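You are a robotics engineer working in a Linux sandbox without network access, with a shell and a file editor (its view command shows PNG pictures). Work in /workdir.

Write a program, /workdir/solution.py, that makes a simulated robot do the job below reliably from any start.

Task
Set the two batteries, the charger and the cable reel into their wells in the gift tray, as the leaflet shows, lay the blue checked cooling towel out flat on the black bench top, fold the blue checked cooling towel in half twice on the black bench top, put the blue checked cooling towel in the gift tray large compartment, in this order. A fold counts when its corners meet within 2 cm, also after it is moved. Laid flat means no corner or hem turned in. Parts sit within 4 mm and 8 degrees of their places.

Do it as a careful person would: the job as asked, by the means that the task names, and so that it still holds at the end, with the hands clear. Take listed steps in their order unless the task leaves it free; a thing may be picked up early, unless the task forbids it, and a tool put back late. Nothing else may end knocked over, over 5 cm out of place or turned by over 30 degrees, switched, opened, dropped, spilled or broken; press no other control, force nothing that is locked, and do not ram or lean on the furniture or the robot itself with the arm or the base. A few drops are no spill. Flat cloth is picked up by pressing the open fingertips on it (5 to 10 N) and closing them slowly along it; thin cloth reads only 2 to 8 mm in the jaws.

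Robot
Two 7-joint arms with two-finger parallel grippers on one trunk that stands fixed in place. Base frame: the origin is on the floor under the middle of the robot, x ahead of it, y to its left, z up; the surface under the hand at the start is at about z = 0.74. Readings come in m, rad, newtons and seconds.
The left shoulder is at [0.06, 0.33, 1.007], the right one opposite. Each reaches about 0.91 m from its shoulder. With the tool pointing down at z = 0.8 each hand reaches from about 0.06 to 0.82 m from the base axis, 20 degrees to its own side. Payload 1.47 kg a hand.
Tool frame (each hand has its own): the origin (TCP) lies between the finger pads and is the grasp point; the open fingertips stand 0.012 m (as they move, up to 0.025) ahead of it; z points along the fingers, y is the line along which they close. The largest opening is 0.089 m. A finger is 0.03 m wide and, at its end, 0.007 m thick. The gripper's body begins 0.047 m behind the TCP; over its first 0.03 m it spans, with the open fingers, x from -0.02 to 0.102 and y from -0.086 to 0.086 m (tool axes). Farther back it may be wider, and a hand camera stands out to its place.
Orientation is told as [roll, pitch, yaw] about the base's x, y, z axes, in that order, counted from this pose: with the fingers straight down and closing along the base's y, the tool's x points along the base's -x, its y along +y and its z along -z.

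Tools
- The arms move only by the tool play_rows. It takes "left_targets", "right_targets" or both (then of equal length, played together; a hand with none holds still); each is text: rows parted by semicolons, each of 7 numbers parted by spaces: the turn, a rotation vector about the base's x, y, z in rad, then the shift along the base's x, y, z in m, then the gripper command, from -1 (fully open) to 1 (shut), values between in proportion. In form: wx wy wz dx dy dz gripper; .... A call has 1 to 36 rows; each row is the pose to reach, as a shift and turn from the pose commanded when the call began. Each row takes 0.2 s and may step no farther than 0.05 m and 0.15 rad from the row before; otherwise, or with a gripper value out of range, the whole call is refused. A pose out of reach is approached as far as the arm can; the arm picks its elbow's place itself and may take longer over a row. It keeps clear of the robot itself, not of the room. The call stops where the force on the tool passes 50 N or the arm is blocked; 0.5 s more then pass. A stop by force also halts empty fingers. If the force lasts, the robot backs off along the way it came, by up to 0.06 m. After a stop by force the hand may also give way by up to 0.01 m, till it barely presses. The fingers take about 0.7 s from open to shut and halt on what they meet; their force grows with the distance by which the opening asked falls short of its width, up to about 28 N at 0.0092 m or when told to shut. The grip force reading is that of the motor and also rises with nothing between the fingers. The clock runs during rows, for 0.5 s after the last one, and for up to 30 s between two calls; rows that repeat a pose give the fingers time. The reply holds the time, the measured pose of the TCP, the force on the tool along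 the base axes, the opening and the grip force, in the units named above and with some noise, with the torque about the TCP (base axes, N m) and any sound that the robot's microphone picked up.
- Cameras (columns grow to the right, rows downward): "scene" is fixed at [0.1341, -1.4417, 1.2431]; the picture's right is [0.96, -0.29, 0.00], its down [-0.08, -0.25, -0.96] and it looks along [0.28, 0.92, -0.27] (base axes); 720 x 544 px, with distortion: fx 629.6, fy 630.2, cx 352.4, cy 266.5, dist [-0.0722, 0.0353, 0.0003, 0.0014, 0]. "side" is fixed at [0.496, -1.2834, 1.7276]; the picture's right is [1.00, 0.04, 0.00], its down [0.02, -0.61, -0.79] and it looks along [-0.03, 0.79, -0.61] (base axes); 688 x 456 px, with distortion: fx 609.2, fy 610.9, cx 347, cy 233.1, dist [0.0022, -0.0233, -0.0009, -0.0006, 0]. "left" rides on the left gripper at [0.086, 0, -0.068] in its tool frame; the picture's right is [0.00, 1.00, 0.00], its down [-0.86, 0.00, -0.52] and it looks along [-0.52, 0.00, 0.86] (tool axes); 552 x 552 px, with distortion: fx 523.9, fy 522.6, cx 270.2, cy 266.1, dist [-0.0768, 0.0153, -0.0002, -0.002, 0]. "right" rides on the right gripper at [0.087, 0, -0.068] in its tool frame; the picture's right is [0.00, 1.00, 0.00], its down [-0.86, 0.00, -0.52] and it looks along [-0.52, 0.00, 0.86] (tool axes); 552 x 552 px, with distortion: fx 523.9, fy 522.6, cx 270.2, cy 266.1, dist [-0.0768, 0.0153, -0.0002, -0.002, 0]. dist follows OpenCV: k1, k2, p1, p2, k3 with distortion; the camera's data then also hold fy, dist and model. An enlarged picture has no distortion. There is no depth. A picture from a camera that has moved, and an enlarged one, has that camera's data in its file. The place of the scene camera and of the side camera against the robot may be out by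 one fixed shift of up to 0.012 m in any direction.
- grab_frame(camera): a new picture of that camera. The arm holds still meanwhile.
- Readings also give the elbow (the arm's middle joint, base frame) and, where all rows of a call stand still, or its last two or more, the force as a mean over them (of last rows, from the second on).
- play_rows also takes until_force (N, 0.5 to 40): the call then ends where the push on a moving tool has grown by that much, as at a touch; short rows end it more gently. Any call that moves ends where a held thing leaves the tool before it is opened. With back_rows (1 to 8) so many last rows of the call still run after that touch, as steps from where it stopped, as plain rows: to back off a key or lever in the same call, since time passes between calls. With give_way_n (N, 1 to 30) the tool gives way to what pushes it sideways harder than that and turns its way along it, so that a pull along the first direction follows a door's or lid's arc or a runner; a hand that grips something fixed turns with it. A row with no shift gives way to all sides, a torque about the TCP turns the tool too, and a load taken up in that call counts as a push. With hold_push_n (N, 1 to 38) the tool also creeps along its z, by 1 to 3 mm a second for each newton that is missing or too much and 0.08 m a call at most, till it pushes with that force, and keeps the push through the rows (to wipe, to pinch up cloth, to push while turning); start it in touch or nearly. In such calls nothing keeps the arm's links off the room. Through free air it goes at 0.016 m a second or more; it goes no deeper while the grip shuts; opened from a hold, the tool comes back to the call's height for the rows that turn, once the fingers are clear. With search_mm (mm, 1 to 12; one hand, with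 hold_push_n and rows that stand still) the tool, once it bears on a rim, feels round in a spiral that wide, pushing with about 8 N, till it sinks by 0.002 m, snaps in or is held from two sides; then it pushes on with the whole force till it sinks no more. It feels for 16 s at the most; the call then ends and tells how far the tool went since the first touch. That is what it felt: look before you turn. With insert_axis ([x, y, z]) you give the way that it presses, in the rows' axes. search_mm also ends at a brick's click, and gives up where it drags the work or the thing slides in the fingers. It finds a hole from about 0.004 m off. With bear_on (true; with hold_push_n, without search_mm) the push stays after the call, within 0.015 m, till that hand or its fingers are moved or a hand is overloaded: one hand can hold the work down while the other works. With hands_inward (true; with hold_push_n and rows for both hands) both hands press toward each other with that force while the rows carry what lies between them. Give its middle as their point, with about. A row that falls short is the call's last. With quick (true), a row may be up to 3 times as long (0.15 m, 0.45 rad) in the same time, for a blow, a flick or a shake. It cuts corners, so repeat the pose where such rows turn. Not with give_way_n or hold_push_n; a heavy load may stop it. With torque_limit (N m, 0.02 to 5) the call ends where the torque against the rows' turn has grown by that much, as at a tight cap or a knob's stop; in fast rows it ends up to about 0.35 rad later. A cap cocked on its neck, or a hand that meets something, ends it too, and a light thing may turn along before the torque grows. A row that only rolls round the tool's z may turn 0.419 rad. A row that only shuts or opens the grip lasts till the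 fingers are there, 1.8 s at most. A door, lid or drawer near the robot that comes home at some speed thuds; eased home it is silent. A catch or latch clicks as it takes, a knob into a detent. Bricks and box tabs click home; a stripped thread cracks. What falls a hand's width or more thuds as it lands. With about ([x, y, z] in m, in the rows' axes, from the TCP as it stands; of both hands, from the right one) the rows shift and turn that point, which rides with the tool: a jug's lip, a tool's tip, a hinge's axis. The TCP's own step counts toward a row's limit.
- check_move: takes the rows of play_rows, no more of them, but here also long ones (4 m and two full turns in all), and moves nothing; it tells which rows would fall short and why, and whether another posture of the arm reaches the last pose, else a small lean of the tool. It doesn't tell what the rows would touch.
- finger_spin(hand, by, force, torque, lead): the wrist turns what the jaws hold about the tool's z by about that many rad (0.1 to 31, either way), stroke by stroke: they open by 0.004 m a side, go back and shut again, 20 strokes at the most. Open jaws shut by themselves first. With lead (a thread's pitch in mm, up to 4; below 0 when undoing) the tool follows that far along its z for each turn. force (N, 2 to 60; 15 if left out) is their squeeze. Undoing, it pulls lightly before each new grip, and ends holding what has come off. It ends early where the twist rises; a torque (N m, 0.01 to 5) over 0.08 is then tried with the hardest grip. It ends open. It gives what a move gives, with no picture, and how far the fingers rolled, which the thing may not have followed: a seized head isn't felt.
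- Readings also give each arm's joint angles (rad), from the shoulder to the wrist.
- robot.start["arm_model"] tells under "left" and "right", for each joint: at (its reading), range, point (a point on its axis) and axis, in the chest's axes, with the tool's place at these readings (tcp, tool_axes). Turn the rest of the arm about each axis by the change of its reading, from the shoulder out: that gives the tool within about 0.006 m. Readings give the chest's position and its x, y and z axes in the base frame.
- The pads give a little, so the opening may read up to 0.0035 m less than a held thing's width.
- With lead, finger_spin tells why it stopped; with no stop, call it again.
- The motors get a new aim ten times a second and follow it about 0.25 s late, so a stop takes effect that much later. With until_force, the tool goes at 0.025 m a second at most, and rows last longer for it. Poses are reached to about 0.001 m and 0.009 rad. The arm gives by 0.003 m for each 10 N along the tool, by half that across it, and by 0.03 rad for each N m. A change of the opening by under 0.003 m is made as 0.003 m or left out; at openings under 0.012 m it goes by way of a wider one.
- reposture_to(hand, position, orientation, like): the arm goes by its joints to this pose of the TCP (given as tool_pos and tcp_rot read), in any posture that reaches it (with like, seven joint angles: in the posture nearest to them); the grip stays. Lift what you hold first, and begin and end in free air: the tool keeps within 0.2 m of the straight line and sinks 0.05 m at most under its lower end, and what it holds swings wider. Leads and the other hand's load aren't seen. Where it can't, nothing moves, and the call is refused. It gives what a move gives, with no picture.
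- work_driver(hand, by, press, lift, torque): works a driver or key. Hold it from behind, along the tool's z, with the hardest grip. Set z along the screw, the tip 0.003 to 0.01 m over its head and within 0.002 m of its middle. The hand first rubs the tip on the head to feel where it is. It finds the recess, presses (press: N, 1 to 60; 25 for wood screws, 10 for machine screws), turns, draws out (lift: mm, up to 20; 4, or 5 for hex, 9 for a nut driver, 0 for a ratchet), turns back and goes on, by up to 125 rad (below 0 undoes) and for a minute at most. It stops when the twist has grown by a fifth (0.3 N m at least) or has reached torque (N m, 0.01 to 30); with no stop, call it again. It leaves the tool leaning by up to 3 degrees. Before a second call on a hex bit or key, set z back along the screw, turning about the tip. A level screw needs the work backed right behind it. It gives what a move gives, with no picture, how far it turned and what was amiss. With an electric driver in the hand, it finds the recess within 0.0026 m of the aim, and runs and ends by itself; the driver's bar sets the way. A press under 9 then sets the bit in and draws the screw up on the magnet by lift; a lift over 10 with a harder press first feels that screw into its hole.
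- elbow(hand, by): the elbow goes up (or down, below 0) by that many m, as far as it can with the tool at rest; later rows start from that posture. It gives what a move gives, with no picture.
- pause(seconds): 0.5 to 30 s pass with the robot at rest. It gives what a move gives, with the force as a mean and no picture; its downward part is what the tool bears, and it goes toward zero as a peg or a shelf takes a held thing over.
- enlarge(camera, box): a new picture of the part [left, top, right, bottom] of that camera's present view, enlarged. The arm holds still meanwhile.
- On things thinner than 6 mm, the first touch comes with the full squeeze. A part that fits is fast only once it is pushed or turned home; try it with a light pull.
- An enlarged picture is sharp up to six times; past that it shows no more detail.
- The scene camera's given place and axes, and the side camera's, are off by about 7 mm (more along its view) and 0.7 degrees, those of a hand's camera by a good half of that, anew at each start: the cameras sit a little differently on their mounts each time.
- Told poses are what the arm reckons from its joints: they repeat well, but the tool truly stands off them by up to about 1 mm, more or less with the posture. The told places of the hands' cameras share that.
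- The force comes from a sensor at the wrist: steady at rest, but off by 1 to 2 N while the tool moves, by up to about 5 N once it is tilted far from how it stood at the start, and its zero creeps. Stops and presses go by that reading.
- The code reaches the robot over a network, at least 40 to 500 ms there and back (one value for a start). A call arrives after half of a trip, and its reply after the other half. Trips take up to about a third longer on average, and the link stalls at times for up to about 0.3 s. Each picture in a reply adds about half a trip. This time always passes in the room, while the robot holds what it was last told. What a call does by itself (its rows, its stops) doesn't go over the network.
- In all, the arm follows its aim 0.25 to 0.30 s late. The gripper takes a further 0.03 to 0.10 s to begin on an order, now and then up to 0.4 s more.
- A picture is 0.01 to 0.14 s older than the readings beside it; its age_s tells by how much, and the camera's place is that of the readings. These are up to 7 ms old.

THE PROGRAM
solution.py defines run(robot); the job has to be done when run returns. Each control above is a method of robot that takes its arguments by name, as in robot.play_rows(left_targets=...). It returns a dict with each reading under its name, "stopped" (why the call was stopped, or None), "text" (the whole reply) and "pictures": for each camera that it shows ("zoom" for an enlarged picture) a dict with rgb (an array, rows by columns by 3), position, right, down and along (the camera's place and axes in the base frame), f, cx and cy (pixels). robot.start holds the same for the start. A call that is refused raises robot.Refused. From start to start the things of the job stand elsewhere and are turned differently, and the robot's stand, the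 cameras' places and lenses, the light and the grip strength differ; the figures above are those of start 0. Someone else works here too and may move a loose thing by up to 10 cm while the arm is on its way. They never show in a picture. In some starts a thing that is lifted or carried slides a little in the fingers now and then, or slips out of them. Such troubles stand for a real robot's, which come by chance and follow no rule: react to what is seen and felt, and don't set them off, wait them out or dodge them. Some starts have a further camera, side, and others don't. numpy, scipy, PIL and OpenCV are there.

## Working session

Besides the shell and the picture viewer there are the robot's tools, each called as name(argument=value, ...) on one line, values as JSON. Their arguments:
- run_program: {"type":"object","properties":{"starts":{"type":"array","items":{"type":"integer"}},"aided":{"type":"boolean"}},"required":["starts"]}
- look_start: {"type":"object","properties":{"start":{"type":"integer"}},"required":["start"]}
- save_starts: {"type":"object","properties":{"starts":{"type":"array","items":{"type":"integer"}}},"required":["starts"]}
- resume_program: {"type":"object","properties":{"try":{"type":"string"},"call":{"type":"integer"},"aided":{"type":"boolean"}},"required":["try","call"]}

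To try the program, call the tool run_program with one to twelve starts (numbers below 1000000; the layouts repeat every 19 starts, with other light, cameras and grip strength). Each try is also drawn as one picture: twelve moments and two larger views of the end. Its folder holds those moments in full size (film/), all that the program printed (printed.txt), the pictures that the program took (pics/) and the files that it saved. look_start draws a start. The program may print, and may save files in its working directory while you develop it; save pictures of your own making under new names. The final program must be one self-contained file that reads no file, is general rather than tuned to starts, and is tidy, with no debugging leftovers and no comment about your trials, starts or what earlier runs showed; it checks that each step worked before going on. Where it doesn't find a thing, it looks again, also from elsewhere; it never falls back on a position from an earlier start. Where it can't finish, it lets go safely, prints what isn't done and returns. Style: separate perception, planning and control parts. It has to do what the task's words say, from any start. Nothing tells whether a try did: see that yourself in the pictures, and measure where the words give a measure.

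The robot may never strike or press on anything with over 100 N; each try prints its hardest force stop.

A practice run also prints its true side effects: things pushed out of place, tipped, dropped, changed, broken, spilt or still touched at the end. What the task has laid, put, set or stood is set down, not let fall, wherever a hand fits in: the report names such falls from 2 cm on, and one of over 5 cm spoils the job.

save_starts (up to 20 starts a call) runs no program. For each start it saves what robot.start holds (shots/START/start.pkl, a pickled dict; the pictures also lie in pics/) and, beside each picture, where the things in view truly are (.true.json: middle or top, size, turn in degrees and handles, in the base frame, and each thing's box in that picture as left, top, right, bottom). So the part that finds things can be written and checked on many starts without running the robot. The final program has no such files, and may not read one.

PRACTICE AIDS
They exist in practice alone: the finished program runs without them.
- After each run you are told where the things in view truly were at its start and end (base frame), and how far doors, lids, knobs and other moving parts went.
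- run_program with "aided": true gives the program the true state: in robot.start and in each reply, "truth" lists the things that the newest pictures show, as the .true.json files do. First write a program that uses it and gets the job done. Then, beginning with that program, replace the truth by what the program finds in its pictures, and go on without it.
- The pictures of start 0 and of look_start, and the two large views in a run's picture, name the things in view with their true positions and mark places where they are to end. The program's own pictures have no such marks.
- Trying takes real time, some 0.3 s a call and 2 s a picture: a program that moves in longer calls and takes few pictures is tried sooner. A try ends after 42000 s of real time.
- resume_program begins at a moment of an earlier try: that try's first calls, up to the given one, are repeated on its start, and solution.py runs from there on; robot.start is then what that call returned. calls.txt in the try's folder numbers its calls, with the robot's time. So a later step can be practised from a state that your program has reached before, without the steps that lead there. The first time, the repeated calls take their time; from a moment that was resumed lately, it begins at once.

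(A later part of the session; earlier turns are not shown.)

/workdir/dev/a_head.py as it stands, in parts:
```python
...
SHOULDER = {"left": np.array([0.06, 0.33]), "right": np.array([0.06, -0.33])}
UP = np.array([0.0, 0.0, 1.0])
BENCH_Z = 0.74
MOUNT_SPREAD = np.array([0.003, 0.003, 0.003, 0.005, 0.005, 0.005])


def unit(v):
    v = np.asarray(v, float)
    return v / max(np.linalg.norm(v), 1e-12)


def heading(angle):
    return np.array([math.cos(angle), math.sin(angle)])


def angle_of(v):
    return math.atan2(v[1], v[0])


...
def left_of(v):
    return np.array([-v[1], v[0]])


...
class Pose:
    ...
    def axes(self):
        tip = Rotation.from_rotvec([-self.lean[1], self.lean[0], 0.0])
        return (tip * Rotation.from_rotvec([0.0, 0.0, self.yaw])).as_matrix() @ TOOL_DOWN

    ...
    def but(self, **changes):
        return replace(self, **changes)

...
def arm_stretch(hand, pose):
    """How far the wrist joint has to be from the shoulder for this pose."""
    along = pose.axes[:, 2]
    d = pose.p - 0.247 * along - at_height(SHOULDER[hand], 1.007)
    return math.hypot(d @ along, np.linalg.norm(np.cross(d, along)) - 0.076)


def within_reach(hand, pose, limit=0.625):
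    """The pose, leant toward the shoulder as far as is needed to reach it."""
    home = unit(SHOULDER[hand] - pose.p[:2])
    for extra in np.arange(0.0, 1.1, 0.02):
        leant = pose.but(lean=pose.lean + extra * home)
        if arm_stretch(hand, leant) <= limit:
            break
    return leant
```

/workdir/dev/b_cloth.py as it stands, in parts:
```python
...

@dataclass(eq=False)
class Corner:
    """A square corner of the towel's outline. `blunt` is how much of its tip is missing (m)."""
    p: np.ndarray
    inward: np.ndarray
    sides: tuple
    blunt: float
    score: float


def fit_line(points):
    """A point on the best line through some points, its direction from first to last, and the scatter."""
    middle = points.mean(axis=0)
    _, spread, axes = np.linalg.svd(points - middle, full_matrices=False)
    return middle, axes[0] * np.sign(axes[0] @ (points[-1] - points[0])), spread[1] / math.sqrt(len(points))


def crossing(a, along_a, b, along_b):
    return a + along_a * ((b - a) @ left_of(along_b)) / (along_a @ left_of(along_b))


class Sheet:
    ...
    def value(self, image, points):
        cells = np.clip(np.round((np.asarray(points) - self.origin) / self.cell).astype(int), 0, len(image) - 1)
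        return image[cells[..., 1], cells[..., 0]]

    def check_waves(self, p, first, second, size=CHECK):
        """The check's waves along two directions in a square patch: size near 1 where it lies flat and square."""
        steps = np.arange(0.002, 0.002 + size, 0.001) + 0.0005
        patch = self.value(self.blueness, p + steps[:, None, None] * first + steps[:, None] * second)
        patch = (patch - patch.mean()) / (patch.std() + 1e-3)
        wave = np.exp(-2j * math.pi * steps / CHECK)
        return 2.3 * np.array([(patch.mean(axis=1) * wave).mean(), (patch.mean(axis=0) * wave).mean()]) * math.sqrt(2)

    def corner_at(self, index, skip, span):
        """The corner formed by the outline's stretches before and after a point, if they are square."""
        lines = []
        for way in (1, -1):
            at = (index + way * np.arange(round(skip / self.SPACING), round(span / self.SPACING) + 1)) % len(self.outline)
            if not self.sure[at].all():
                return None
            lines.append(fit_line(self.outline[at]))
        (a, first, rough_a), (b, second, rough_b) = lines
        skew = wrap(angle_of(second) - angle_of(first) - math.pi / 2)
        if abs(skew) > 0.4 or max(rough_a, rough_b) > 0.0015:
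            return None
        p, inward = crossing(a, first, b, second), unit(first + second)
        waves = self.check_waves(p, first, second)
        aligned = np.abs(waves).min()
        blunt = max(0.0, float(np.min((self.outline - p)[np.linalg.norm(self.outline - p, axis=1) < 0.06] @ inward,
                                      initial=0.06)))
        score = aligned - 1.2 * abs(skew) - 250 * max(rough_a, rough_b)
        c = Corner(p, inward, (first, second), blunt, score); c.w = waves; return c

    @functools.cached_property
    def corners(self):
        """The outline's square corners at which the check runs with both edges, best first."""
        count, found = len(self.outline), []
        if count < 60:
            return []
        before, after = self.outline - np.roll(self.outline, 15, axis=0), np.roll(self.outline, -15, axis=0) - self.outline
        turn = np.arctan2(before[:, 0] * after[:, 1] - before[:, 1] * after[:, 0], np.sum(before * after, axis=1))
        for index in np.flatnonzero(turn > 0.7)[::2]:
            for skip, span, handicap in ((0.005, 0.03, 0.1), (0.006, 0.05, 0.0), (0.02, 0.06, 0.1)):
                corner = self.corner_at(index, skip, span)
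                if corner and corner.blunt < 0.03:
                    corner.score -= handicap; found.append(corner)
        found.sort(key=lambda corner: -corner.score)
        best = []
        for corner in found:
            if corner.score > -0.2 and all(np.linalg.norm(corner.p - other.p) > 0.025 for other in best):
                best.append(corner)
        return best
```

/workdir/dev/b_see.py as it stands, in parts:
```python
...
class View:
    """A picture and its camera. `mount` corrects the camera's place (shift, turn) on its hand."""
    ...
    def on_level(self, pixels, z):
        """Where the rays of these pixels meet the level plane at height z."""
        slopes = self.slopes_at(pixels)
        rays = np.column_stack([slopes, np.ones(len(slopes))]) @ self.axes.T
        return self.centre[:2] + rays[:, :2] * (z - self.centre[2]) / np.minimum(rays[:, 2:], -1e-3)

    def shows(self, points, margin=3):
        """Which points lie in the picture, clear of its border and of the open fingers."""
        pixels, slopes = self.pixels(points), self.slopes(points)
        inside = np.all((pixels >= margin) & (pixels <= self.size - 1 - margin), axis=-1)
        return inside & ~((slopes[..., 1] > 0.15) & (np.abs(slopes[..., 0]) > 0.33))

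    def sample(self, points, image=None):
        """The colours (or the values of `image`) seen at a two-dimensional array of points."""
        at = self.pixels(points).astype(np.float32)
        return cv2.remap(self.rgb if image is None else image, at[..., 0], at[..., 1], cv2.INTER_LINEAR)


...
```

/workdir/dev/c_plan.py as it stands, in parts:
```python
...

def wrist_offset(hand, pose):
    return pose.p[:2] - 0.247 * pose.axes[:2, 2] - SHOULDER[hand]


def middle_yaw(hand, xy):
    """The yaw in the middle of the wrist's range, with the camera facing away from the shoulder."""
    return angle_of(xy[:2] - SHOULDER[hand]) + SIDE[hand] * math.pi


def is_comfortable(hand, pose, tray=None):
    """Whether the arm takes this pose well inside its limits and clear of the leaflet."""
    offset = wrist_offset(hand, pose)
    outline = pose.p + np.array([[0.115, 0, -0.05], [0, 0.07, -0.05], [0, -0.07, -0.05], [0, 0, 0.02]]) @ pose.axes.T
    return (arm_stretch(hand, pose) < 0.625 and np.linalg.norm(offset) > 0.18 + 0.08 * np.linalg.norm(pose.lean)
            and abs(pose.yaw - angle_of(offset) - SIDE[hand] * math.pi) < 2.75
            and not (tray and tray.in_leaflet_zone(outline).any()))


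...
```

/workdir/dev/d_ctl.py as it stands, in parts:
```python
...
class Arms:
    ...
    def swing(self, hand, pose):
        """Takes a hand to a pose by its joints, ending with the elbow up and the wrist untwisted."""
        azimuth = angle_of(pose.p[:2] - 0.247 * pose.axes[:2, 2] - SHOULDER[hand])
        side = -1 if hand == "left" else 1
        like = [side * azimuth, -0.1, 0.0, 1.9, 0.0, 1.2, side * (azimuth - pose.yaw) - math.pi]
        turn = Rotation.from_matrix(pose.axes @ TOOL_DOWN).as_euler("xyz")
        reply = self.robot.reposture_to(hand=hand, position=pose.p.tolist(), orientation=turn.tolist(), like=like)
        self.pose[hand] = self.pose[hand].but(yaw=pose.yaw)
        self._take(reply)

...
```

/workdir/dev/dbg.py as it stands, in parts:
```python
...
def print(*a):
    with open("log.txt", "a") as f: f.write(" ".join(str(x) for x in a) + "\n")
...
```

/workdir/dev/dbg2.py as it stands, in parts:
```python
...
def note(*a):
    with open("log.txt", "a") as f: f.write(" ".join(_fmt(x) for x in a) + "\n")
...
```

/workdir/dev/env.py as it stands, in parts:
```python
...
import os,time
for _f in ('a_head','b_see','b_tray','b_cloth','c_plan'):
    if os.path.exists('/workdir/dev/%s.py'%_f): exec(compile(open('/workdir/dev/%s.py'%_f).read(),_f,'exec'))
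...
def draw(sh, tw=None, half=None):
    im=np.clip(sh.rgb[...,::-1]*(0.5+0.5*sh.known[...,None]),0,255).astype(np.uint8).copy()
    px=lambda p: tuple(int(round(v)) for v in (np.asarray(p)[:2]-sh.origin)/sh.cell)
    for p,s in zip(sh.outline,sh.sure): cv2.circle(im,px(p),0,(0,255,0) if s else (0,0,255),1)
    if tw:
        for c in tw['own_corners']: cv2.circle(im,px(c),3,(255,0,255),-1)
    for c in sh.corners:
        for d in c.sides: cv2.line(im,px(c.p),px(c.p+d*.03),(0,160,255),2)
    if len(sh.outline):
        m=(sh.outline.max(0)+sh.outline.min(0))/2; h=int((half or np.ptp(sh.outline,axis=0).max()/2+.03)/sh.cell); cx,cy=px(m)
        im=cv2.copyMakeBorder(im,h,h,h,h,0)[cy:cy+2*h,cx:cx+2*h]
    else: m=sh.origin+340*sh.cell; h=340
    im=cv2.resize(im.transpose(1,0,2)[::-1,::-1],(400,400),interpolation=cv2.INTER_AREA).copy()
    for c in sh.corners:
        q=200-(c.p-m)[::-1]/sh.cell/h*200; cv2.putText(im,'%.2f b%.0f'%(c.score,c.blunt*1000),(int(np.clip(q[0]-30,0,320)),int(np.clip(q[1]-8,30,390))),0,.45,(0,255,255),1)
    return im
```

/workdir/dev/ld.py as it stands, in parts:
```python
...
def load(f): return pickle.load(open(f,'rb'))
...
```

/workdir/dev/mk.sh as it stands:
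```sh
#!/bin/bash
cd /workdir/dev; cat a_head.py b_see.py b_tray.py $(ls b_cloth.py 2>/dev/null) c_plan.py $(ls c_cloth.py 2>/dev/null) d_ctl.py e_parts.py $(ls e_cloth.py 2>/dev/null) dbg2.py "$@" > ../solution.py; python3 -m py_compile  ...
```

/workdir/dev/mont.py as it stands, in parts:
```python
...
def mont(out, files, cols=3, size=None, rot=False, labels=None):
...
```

```bash
cd /workdir/runs; for r in 014 015 017 019; do echo "## $r"; sed -n '/^def run/,$p' ${r}_start18/solution.py; done; cat 019_start18/log.txt | cut -c1-220 | head -20
```

```text
## 014
def run(robot):
    a = X(robot)
    home(a)
    cs = np.array([[0.624,-0.097,0.749],[0.357,-0.085,0.741],[0.335,0.295,0.746],[0.616,0.285,0.748]])
    ps = grab(a, {'left': (cs[3] + [0.005, 0.005, 0], unit([-1, -1]), 5.5), 'right': (cs[0], unit([-1, 1]), -5.5)})
    zoom(a, 'left'); zoom(a, 'right'); print(a.cs)
    goal = {'left': a.cs[2][:2] + unit([1, -1]) * 0.016, 'right': a.cs[1][:2] + unit([1, 1]) * 0.016}
    a.move(arc(a, ps, goal, {'left': -math.pi / 2, 'right': math.pi / 2}, {'left': unit([-1, 1]) * 0.2, 'right': unit([-1, -1]) * 0.2}, 0.115), step=0.02); a.rd('over')
    a.snap('left'); a.snap('right')
    release(a, HANDS)
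    look(a, 0.45, 0.1)
    cs = a.cs
    mid = (cs[2] + cs[3])[:2] / 2 + [0.068, 0]; tgt = (cs[0] + cs[1])[:2] / 2 + [0.068, 0]
    ps = grab(a, {'left': (mid, unit([0, -1]), 3.14)}, depth=0.035, z0=0.772)
    zoom(a, 'left')
    a.move(arc(a, ps, {'left': tgt + [0, 0.018]}, {'left': 0}, {'left': np.array([0, -0.2])}, 0.16, 0.016), step=0.025); a.rd('over')
    a.snap('left'); a.snap('side')
    release(a, ['left'])
    look(a, 0.45, 0.0, 0.35)
## 015
def run(robot):
    a = X(robot)
    cs = np.array([[0.624,-0.097,0.749],[0.357,-0.085,0.741],[0.335,0.295,0.746],[0.616,0.285,0.748]])
    ps = grab(a, {'left': (cs[2], unit([1, -1]), 3.9), 'right': (cs[1], unit([1, 1]), -3.9)})
    zoom(a, 'left'); zoom(a, 'right'); print(a.cs)
    goal = {'left': a.cs[3][:2] + unit([-1, -1]) * 0.006, 'right': a.cs[0][:2] + unit([-1, 1]) * 0.016}
    a.move(arc(a, ps, goal, {'left': math.pi / 2, 'right': -math.pi / 2}, {'left': unit([1, 1]) * 0.1, 'right': unit([1, -1]) * 0.1}, 0.115), step=0.02); a.rd('over')
    a.snap('left'); a.snap('right')
    release(a, HANDS)
    look(a, 0.55, 0.1)
    cs = a.cs
    mid = (cs[2] + cs[3])[:2] / 2 + [-0.068, 0]; tgt = (cs[0] + cs[1])[:2] / 2 + [-0.068, 0]
    ps = grab(a, {'left': (mid, unit([0, -1]), 3.14)}, depth=0.035, z0=0.772)
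    zoom(a, 'left')
    a.move(arc(a, ps, {'left': tgt + [0, 0.018]}, {'left': 0}, {'left': np.array([0, -0.2])}, 0.16, 0.016), step=0.025); a.rd('over')
    a.snap('left'); a.snap('side')
    release(a, ['left'])
    look(a, 0.55, 0.0, 0.35)
## 017
def run(robot):
    a = X(robot)
    ps = scoop(a, 'left', np.array([0.555, 0.287]), unit([0, -1]), 3.14, 0.035, 0.05, 0.003)
    a.move(arc(a, ps, {'left': np.array([0.573, -0.096 + 0.012])}, {'left': 0}, {'left': np.array([0, -0.3])}, 0.16, 0.02), step=0.025); a.rd('over')
    a.snap('left')
    release(a, ['left'])
    look(a, 0.55, 0.0, 0.35)
    a.move({'left': Pose([0.45, 0.35, 1.0], 4.0)})
    c = a.cs[0]
    ps = scoop(a, 'right', np.array([c[0] - 0.055, c[1]]), unit([0, 1]), -3.14, 0.038, 0.055, 0.0055)
    p = ps['right']
    a.move({'right': tip_pose(at_height(p.p[:2] + [0, 0.01], 0.79), p.yaw)}); a.rd('lift'); a.snap('right')
    a.move({'right': [tip_pose(at_height(p.p[:2] + [0, 0.06], 0.89), p.yaw), tip_pose(at_height(p.p[:2] + [0, 0.12], 1.0), p.yaw)]}, step=0.025); a.rd('lift'); a.snap('side')
    x1 = 0.56 - 0.09; yy = -0.441 - 0.015
    a.move({'right': tip_pose([x1 + 0.2, yy, 0.99], YR)}, step=0.025, settle=3); a.snap('side')
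    a.move({'right': [tip_pose([x1 + dx, yy, 0.744 + z], YR, (l, 0)) for dx, z, l in ((0.2, 0.2, 0), (0.16, 0.17, -0.2), (0.08, 0.11, -0.3), (0.02, 0.05, -0.3), (0, 0.02, -0.3))]}, step=0.02); a.rd('laid'); a.snap('right')
    release(a, ['right'])
    a.move({'right': view_pose([0.56, -0.441, 0.74], 0.33, YR, 0.3)}); a.snap('right')
## 019
def run(robot):
    a = X(robot); h = 'left'
    a.cs = np.array([[0.624,-0.097,0.749],[0.357,-0.085,0.741],[0.335,0.295,0.746],[0.616,0.285,0.748]])
    i = unit([-1, -1]); y = 2.36
    peek(a, h, a.cs[3], y); c = a.cs[3].copy()
    a.move({h: [Pose(at_height(c[:2] + i * 0.03, z), y, opening=0.) for z in (0.82, 0.7685)]})
    a.move({h: Pose(at_height(c[:2] - i * 0.035, 0.7685), y, opening=0.)}, step=0.01); a.rd('stroked')
    peek(a, h, c, y); print(a.cs)
    c = a.cs[3].copy()
    a.move({h: [Pose(at_height(c[:2] + i * 0.03, z), y, opening=0.) for z in (0.82, 0.7685)]})
    a.move({h: Pose(at_height(c[:2] - i * 0.012, 0.7685), y, opening=0.)}, step=0.01); a.rd('stroked')
    a.move({h: a.pose[h]}, settle=8, hold_push_n=8); a.rd('pressed'); zoom(a, h); print(a.cs)
    peek(a, h, c, y); print(a.cs)
    h = 'right'; i = unit([1, 1]); y = -3.93; c = a.cs[1].copy()
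    peek(a, h, c, y)
    a.move({h: [Pose(at_height(c[:2] + i * 0.0, z), y, opening=0.) for z in (0.82, 0.770)]})
    a.move({h: a.pose[h]}, settle=3, hold_push_n=3); a.rd('pressed')
    a.move({h: a.pose[h].shifted(at_height(i * 0.03, 0))}, step=0.005, hold_push_n=3); a.rd('slid')
    peek(a, h, c, y); print(a.cs)
stroked t 209.0 real 17 ('l',[0.6412,0.3083,0.7686],2.37,[-0.4,0.2,0.3],0.0) ('r',[0.45,-0.3297,0.9497],-4.0,[0.0,0.2,0.0],0.0623)
[[ 0.624 -0.097  0.749]
 [ 0.357 -0.085  0.741]
 [ 0.335  0.295  0.746]
 [ 0.624  0.291  0.75 ]]
stroked t 215.8 real 26 ('l',[0.6321,0.3001,0.7695],2.36,[-0.5,0.0,0.0],0.0) ('r',[0.4501,-0.3294,0.9504],-4.0,[-0.4,0.1,-0.1],0.0623)
pressed t 218.5 real 31 ('l',[0.6319,0.3,0.7644],2.36,[-6.8,0.9,9.1],0.0) ('r',[0.4499,-0.3295,0.9505],-4.0,[-0.5,0.2,-0.2],0.0623)
[[ 0.624 -0.097  0.749]
 [ 0.357 -0.085  0.741]
 [ 0.335  0.295  0.746]
 [ 0.627  0.294  0.747]]
[[ 0.624 -0.097  0.749]
 [ 0.357 -0.085  0.741]
 [ 0.335  0.295  0.746]
 [ 0.624  0.292  0.75 ]]
pressed t 229.5 real 47 ('l',[0.6604,0.2563,0.8376],2.36,[-0.6,0.1,0.2],0.0889) ('r',[0.3577,-0.085,0.7668],-3.93,[-2.2,-1.1,5.4],0.0)
slid t 231.7 real 54 ('l',[0.6604,0.2564,0.8375],2.36,[-0.5,0.0,0.2],0.0889) ('r',[0.3785,-0.0639,0.7669],-3.93,[-1.8,-0.6,3.1],0.0)
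[[ 0.624 -0.097  0.749]
 [ 0.373 -0.077  0.741]
 [ 0.335  0.295  0.746]
```

```bash
cd /workdir/dev; cat > t10.py <<'EOF'
from env import *
ims=[]
for s in (0,1,12,18,3,9):
    p=load('/workdir/runs/020_start%d/snap_002_rightS.pkl'%s); ims.append(np.ascontiguousarray(p['rgb'][...,::-1]))
mont('/workdir/v/a.jpg',ims,3,400)
EOF
python3 t10.py
```

```text
(no output)
```

View /workdir/v/a.jpg

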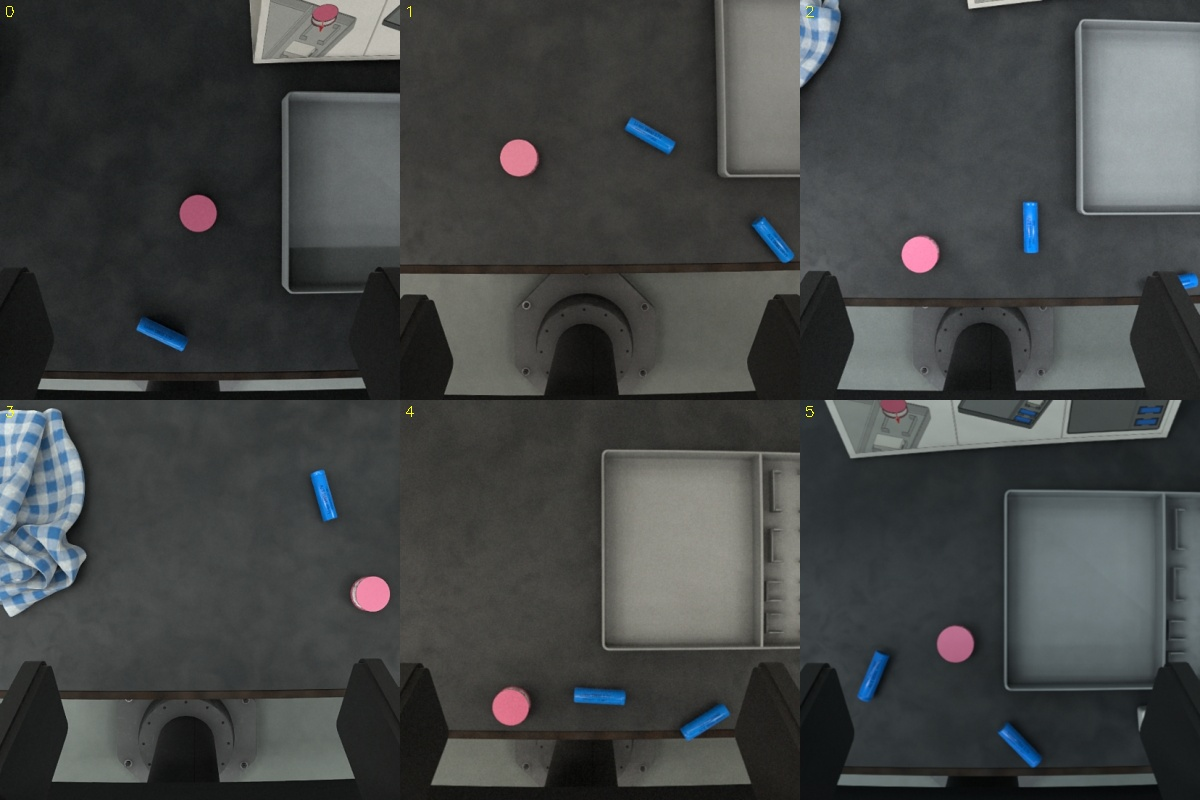

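```bash
cd /workdir/runs; for r in 011 012; do echo "## $r"; sed -n '/^def run/,$p' ${r}_start18/solution.py | cut -c1-260; done
```

```text
## 011
def run(robot):
    a = X(robot)
    bx, by = 0.67, -0.17
    cs = np.array([[0.673,-0.08,0.755],[0.421,-0.112,0.741],[0.398,0.281,0.744],[0.678,0.252,0.748]])
    sp = {'left': (cs[2][:2] + [0.012, -0.016], YL), 'right': (cs[1][:2] + [0.012, 0.016], YR)}
    a.move({h: Pose(at_height(p, 0.88), y, opening=0.045) for h, (p, y) in sp.items()})
    a.pinch(sp, opening=0.045, n=8)
    a.snap('left'); a.snap('right')
    yc = 0.10; d = 0.35
    a.move(both(0.42, 0.85, yc, d), step=0.03); a.rd('lift')
    a.snap('left'); a.snap('right')
    if min(a.opening(h) for h in HANDS) < 0.0003: return
    a.move(both(0.55, 1.08, yc, d), step=0.03, settle=2); a.rd('up')
    f0 = a.force('left')[1] - a.force('right')[1]
    for k in range(5):
        d += 0.008
        r = a.move(both(0.55, 1.08, yc, d), settle=2); a.rd('stretch %.3f' % d)
        if abs(a.force('left')[1] - a.force('right')[1] - f0) > 1.5: break
    d -= 0.008
    a.snap('side')
    x1 = bx - 0.31
    a.move(seq([both(x1 + 0.37, 1.07, yc, d, -0.5), both(x1 + 0.28, 0.99, yc, d, -0.5), both(x1 + 0.14, 0.85, yc, d, -0.6), both(x1, 0.752, yc, d, -0.7)]), step=0.03); a.rd('laid')
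    a.snap('left'); a.snap('right')
    a.move({h: a.pose[h].but(opening=0.025) for h in HANDS}, jaw=0.015)
    a.move({h: [a.pose[h].shifted([-0.03, 0, 0.01]), a.pose[h].shifted([-0.03, 0, 0.12])] for h in HANDS})
    look(a, bx - 0.16, yc)
## 012
def run(robot):
    a = X(robot)
    bx, by = 0.67, -0.17
    cs = np.array([[0.622,-0.097,0.75],[0.357,-0.085,0.741],[0.337,0.293,0.75],[0.616,0.284,0.748]])
    m = cs.mean(0)[:2]
    iron(a, 'left', cs[3], unit([-1, -1]))
    iron(a, 'left', cs[2], unit([1, -1]))
    iron(a, 'right', cs[0], unit([-1, 1]))
    look(a, *m)
    cs = a.cs
    sp = {'left': (cs[3][:2] + [-0.012, -0.016], YL), 'right': (cs[0][:2] + [-0.012, 0.016], YR)}
    a.move({h: Pose(at_height(p, 0.88), y, opening=0.045) for h, (p, y) in sp.items()})
    a.pinch(sp, opening=0.045, n=8)
    a.snap('left'); a.snap('right')
    goal = {'left': cs[2][:2] + [0.0, -0.016], 'right': cs[1][:2] + [0.0, 0.016]}
    def at(t, z, lean):
        return {h: tip_pose(at_height(sp[h][0] + (goal[h] - sp[h][0]) * t, 0.74 + z), YAW[h], (lean, 0)) for h in HANDS}
    a.move(at(0.06, 0.04, 0)); a.rd('lift')
    a.move(seq([at(0.25, 0.095, 0), at(0.5, 0.115, 0), at(0.75, 0.09, -0.2), at(0.92, 0.04, -0.35), at(1.0, 0.012, -0.4)]), step=0.02); a.rd('over')
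    a.snap('left'); a.snap('right')
    a.move({h: a.pose[h].but(opening=0.025) for h in HANDS}, jaw=0.015)
    a.move({h: [a.pose[h].shifted([-0.015, 0, 0.03]), a.pose[h].shifted([0, 0, 0.12]).but(lean=(0, 0))] for h in HANDS})
    look(a, *m)
```

```bash
cd /workdir/runs; for r in 013 018; do echo "## $r"; sed -n '/^def run/,$p' ${r}_start18/solution.py | cut -c1-260; done; grep -n "def trial" -A14 013_start18/solution.py | cut -c1-220; grep -E "pinched|snap" 013_start18/log.txt | cut -c1-200 | head -24
```

```text
## 013
def run(robot):
    a = X(robot)
    home(a)
    cs = np.array([[0.624,-0.097,0.749],[0.357,-0.085,0.741],[0.335,0.295,0.746],[0.616,0.285,0.748]])
    trial(a, 'left', cs[2], unit([1, -1]), 0.030, 0.05, k=2)
    trial(a, 'right', a.cs[1], unit([1, 1]), 0.030, 0.05, still=1, k=1)
    trial(a, 'right', a.cs[0], unit([-1, 1]), 0.020, 0.04, still=1, k=0)
    a.move({'right': Pose([0.45, -0.35, 0.95], -4)})
    trial(a, 'left', (a.cs[2] + a.cs[3]) / 2, unit([0, -1]), 0.022, 0.04, still=1, k=2)
    look(a, 0.48, 0.1)
## 018
249:def trial(a, h, c, inward, depth, w, still=0., force=7, end=0., k=None):
250-    y = wrap(angle_of(inward) + math.pi / 2, 3.5 if h == 'left' else -3.5, math.pi)
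251-    s = c[:2] + inward * (depth - w / 2)
252-    a.move({h: [Pose(at_height(s, 0.86), y, opening=w), Pose(at_height(s, 0.769), y, opening=w)]})
253-    a.move({h: a.pose[h]}, settle=1, hold_push_n=force)
254-    zoom(a, h)
255-    last = w
256-    for o in (w * 0.55, w * 0.25, end):
257-        a.move({h: a.pose[h].but(opening=o).shifted(at_height(inward * still * (last - o) / 2, 0))}, jaw=0.007, hold_push_n=force); last = o
258-        if o != w * 0.55: zoom(a, h)
259-        print('  o', a.opening(h), a.pose[h].p, a.cs[k])
260-    a.move({h: a.pose[h].at_z(0.81)}); zoom(a, h); print('  lifted', a.opening(h), a.pose[h].p, a.cs[k])
261-    a.move({h: a.pose[h].at_z(0.775)})
262-    a.move({h: a.pose[h].but(opening=0.04)}, jaw=0.015)
263-    a.move({h: a.pose[h].at_z(0.83)}); zoom(a, h, (126, 100, 426, 400)); print('  after', a.cs[k])
  snap 20 left  0.761 [[0.614,-0.078,0.752],[0.35,-0.076,0.741],[0.343,0.303,0.746],[0.59,0.298,0.748]] 0.94sed: can't read 018_start18/solution.py: No such file or directory
```

```bash
cd /workdir/dev
python3 - <<'EOF'
import re
s=open('a_head.py').read()
i=s.index('def within_reach')
s=s[:i]+'''def wrist_offset(hand, pose):
    return pose.p[:2] - 0.247 * pose.axes[:2, 2] - SHOULDER[hand]


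def within_reach(hand, pose):
    """The pose, leant toward the shoulder or away from it as far as is needed to reach it."""
    home = unit(SHOULDER[hand] - pose.p[:2]) * (1 if arm_stretch(hand, pose) > MOST_STRETCH else -1)
    for extra in np.arange(0.0, 1.1, 0.02):
        leant = pose.but(lean=pose.lean + extra * home)
        if arm_stretch(hand, leant) <= MOST_STRETCH and np.linalg.norm(wrist_offset(hand, leant)) > 0.18:
            return leant
    return pose

'''
s=s.replace('BENCH_Z = 0.74\n','BENCH_Z = 0.74\nMOST_STRETCH = 0.625\n')
open('a_head.py','w').write(s)
s=open('c_plan.py').read()
s=s.replace('''def wrist_offset(hand, pose):
    return pose.p[:2] - 0.247 * pose.axes[:2, 2] - SHOULDER[hand]


''','').replace('arm_stretch(hand, pose) < 0.625','arm_stretch(hand, pose) < MOST_STRETCH')
open('c_plan.py','w').write(s)
s=open('d_ctl.py').read()
s=s.replace('angle_of(pose.p[:2] - 0.247 * pose.axes[:2, 2] - SHOULDER[hand])','angle_of(wrist_offset(hand, pose))')
open('d_ctl.py','w').write(s)

s=open('b_cloth.py').read()
s=s.replace('''@dataclass(eq=False)
class Corner:
    """A square corner of the towel's outline. `blunt` is how much of its tip is missing (m)."""
    p: np.ndarray
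    inward: np.ndarray
    sides: tuple
    blunt: float
    score: float
''','''def find_bench_edge(view):
    """How far ahead the bench begins, as told by the brown strip along its edge. None if that is not seen."""
    ahead = np.arange(0.12, 0.6, 0.002)
    x, y = np.meshgrid(ahead, view.on_level(view.middle, BENCH_Z)[0, 1] + np.linspace(-0.1, 0.1, 51), indexing="ij")
    points = np.dstack([x, y, np.full(x.shape, BENCH_Z)])
    red, _, blue = np.moveaxis(view.sample(points), -1, 0)
    brown = ndimage.uniform_filter1d(np.median((red - blue) / (red + blue + 10), axis=1), 3)
    ridge = (brown - np.maximum(np.roll(brown, 6), np.roll(brown, -6))) * (view.shows(points, 15).mean(axis=1) > 0.7)
    return ahead[ridge.argmax()] - 0.006 if ridge.max() > 0.05 else None


@dataclass(eq=False)
class Corner:
    """A corner of the towel's outline. `blunt` is how much of its tip is missing (m)."""
    p: np.ndarray
    inward: np.ndarray
    blunt: float = 0.0
    score: float = 0.0

    def gap_to(self, other):
        return np.linalg.norm(self.p - other.p)


@dataclass
class Shape:
    """The four-sided figure that an outline follows, counter-clockwise from its near right corner.

    `ragged` is how far the outline strays from its sides, away from the corners."""
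    corners: list
    ragged: float

    @property
    def points(self):
        return np.array([corner.p for corner in self.corners])

    @property
    def sides(self):
        return np.linalg.norm(np.roll(self.points, -1, axis=0) - self.points, axis=1)

    def misfit(self, depth, width):
        """How far its sides are from those of a rectangle that is this deep and this wide."""
        return np.abs(self.sides - [depth, width, depth, width]).max()
''')
s=s.replace('''        waves = self.check_waves(p, first, second)
        aligned = np.abs(waves).min()
        blunt = max(0.0, float(np.min((self.outline - p)[np.linalg.norm(self.outline - p, axis=1) < 0.06] @ inward,
                                      initial=0.06)))
        score = aligned - 1.2 * abs(skew) - 250 * max(rough_a, rough_b)
        c = Corner(p, inward, (first, second), blunt, score); c.w = waves; return c
''','''        score = np.abs(self.check_waves(p, first, second)).min() - 1.2 * abs(skew) - 250 * max(rough_a, rough_b)
        return Corner(p, inward, self.bluntness(p, inward), score)

    def bluntness(self, p, inward):
        offsets = self.outline - p
        return max(0.0, np.min(offsets[np.linalg.norm(offsets, axis=1) < 0.06] @ inward, initial=0.06))
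''')
s=s.replace('''                    corner.score -= handicap; found.append(corner)''','''                    found.append(replace(corner, score=corner.score - handicap))''')
s+='''
    def tip_at(self, p):
        """The outline's point `p` as a corner that faces the cloth around it."""
        cloth = self.origin + self.cell * np.argwhere(self.mask)[::7, ::-1]
        return Corner(p, unit((cloth[np.linalg.norm(cloth - p, axis=1) < 0.05] - p).sum(axis=0)))

    def tip_farthest_from(self, p):
        tip = self.tip_at(self.outline[np.argmax(np.linalg.norm(self.outline - p, axis=1))])
        return next((corner for corner in self.corners if corner.score > 0.6 and corner.gap_to(tip) < 0.02), tip)

    @functools.cached_property
    def shape(self):
        """The four-sided figure that fits the outline, or None where that is nothing like a rectangle."""
        if len(self.outline) < 60:
            return None
        box = cv2.minAreaRect(np.float32(self.outline * 1000))
        if self.area < 0.75e-6 * box[1][0] * box[1][1]:
            return None
        points = cv2.boxPoints(box).astype(float) / 1000
        points = points[np.argsort([angle_of(p - points.mean(axis=0)) for p in points])]
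        for band in (0.04, 0.012, 0.006):
            lines, ragged = [], 0.0
            for a, b in zip(points, np.roll(points, -1, axis=0)):
                along, off = ((self.outline - a) @ np.column_stack([unit(b - a), left_of(unit(b - a))])).T
                beside = (along > 0.022) & (along < np.linalg.norm(b - a) - 0.022) & (off < 0.06)
                near = np.flatnonzero(beside & (np.abs(off) < band))
                if len(near) < 12:
                    return None
                lines.append(fit_line(self.outline[near[np.argsort(along[near])]])[:2])
                ragged = max(ragged, np.abs(off[beside]).max())
            points = np.array([crossing(*lines[k - 1], *lines[k]) for k in range(4)])
        inwards = [unit(lines[k][1] - lines[k - 1][1]) for k in range(4)]
        return Shape([Corner(p, inward, self.bluntness(p, inward)) for p, inward in zip(points, inwards)], ragged)
'''
open('b_cloth.py','w').write(s)
s=open('env.py').read()
s=s.replace("'c_plan')","'c_plan','c_cloth')")
s=s.replace("for d in c.sides: cv2.line","for d in (heading(angle_of(c.inward)+.785),heading(angle_of(c.inward)-.785)): cv2.line")
s=s.replace("    if len(sh.outline):\n","    if sh.shape: cv2.polylines(im,[np.array([px(p) for p in sh.shape.points])],True,(0,0,255),1)\n    if len(sh.outline):\n")
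s=s.replace("    return im\n","    if sh.shape: cv2.putText(im,'%s r%.0f b%s'%((sh.shape.sides*1000).round().astype(int),sh.shape.ragged*1000,[round(c.blunt*1000) for c in sh.shape.corners]),(4,394),0,.45,(255,255,255),1)\n    return im\n")
open('env.py','w').write(s)
EOF
cat > t10.py <<'EOF'
from env import *
for s,bx in ((0,.57),(1,.72),(12,.67),(18,.67),(3,.62),(9,.57),(16,.57),(4,.62),(6,.62),(7,.57)):
    r=[find_bench_edge(View(load('/workdir/runs/020_start%d/snap_%s.pkl'%(s,n)))) for n in ('000_rightS','002_rightS','001_leftS')]
    print(s,[x and round(x-bx+.35,3) for x in r])
EOF
python3 t10.py; ls ../runs/01[1257]_start18/*.pkl | xargs -n1 basename | tr '\n' ' '
```

```text
0 [np.float64(-0.012), np.float64(-0.012), np.float64(-0.008)]
1 [np.float64(-0.014), np.float64(-0.014), np.float64(-0.012)]
12 [np.float64(-0.008), np.float64(-0.01), np.float64(-0.016)]
18 [np.float64(-0.004), np.float64(-0.004), np.float64(-0.012)]
3 [np.float64(-0.006), np.float64(-0.006), np.float64(-0.006)]
9 [np.float64(-0.008), np.float64(-0.008), np.float64(0.0)]
16 [np.float64(-0.014), np.float64(-0.014), np.float64(-0.016)]
4 [np.float64(-0.01), np.float64(-0.01), np.float64(-0.012)]
6 [np.float64(-0.008), np.float64(-0.006), np.float64(-0.016)]
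7 [np.float64(-0.008), np.float64(-0.008), np.float64(-0.018)]
snap_000_left.pkl snap_001_right.pkl snap_002_left.pkl snap_003_right.pkl snap_004_side.pkl snap_005_left.pkl snap_006_right.pkl snap_007_left.pkl snap_000_left.pkl snap_001_left.pkl snap_002_right.pkl snap_003_left.pkl snap_004_right.pkl snap_005_left.pkl snap_000_zl.pkl snap_001_zr.pkl snap_002_left.pkl snap_003_right.pkl snap_004_left.pkl snap_005_zl.pkl snap_006_left.pkl snap_007_side.pkl snap_008_left.pkl snap_000_zl.pkl snap_001_zl.pkl snap_002_left.pkl snap_003_left.pkl snap_004_zr.pkl snap_005_zr.pkl snap_006_right.pkl snap_007_side.pkl snap_008_side.pkl snap_009_right.pkl snap_010_right.pkl 
```

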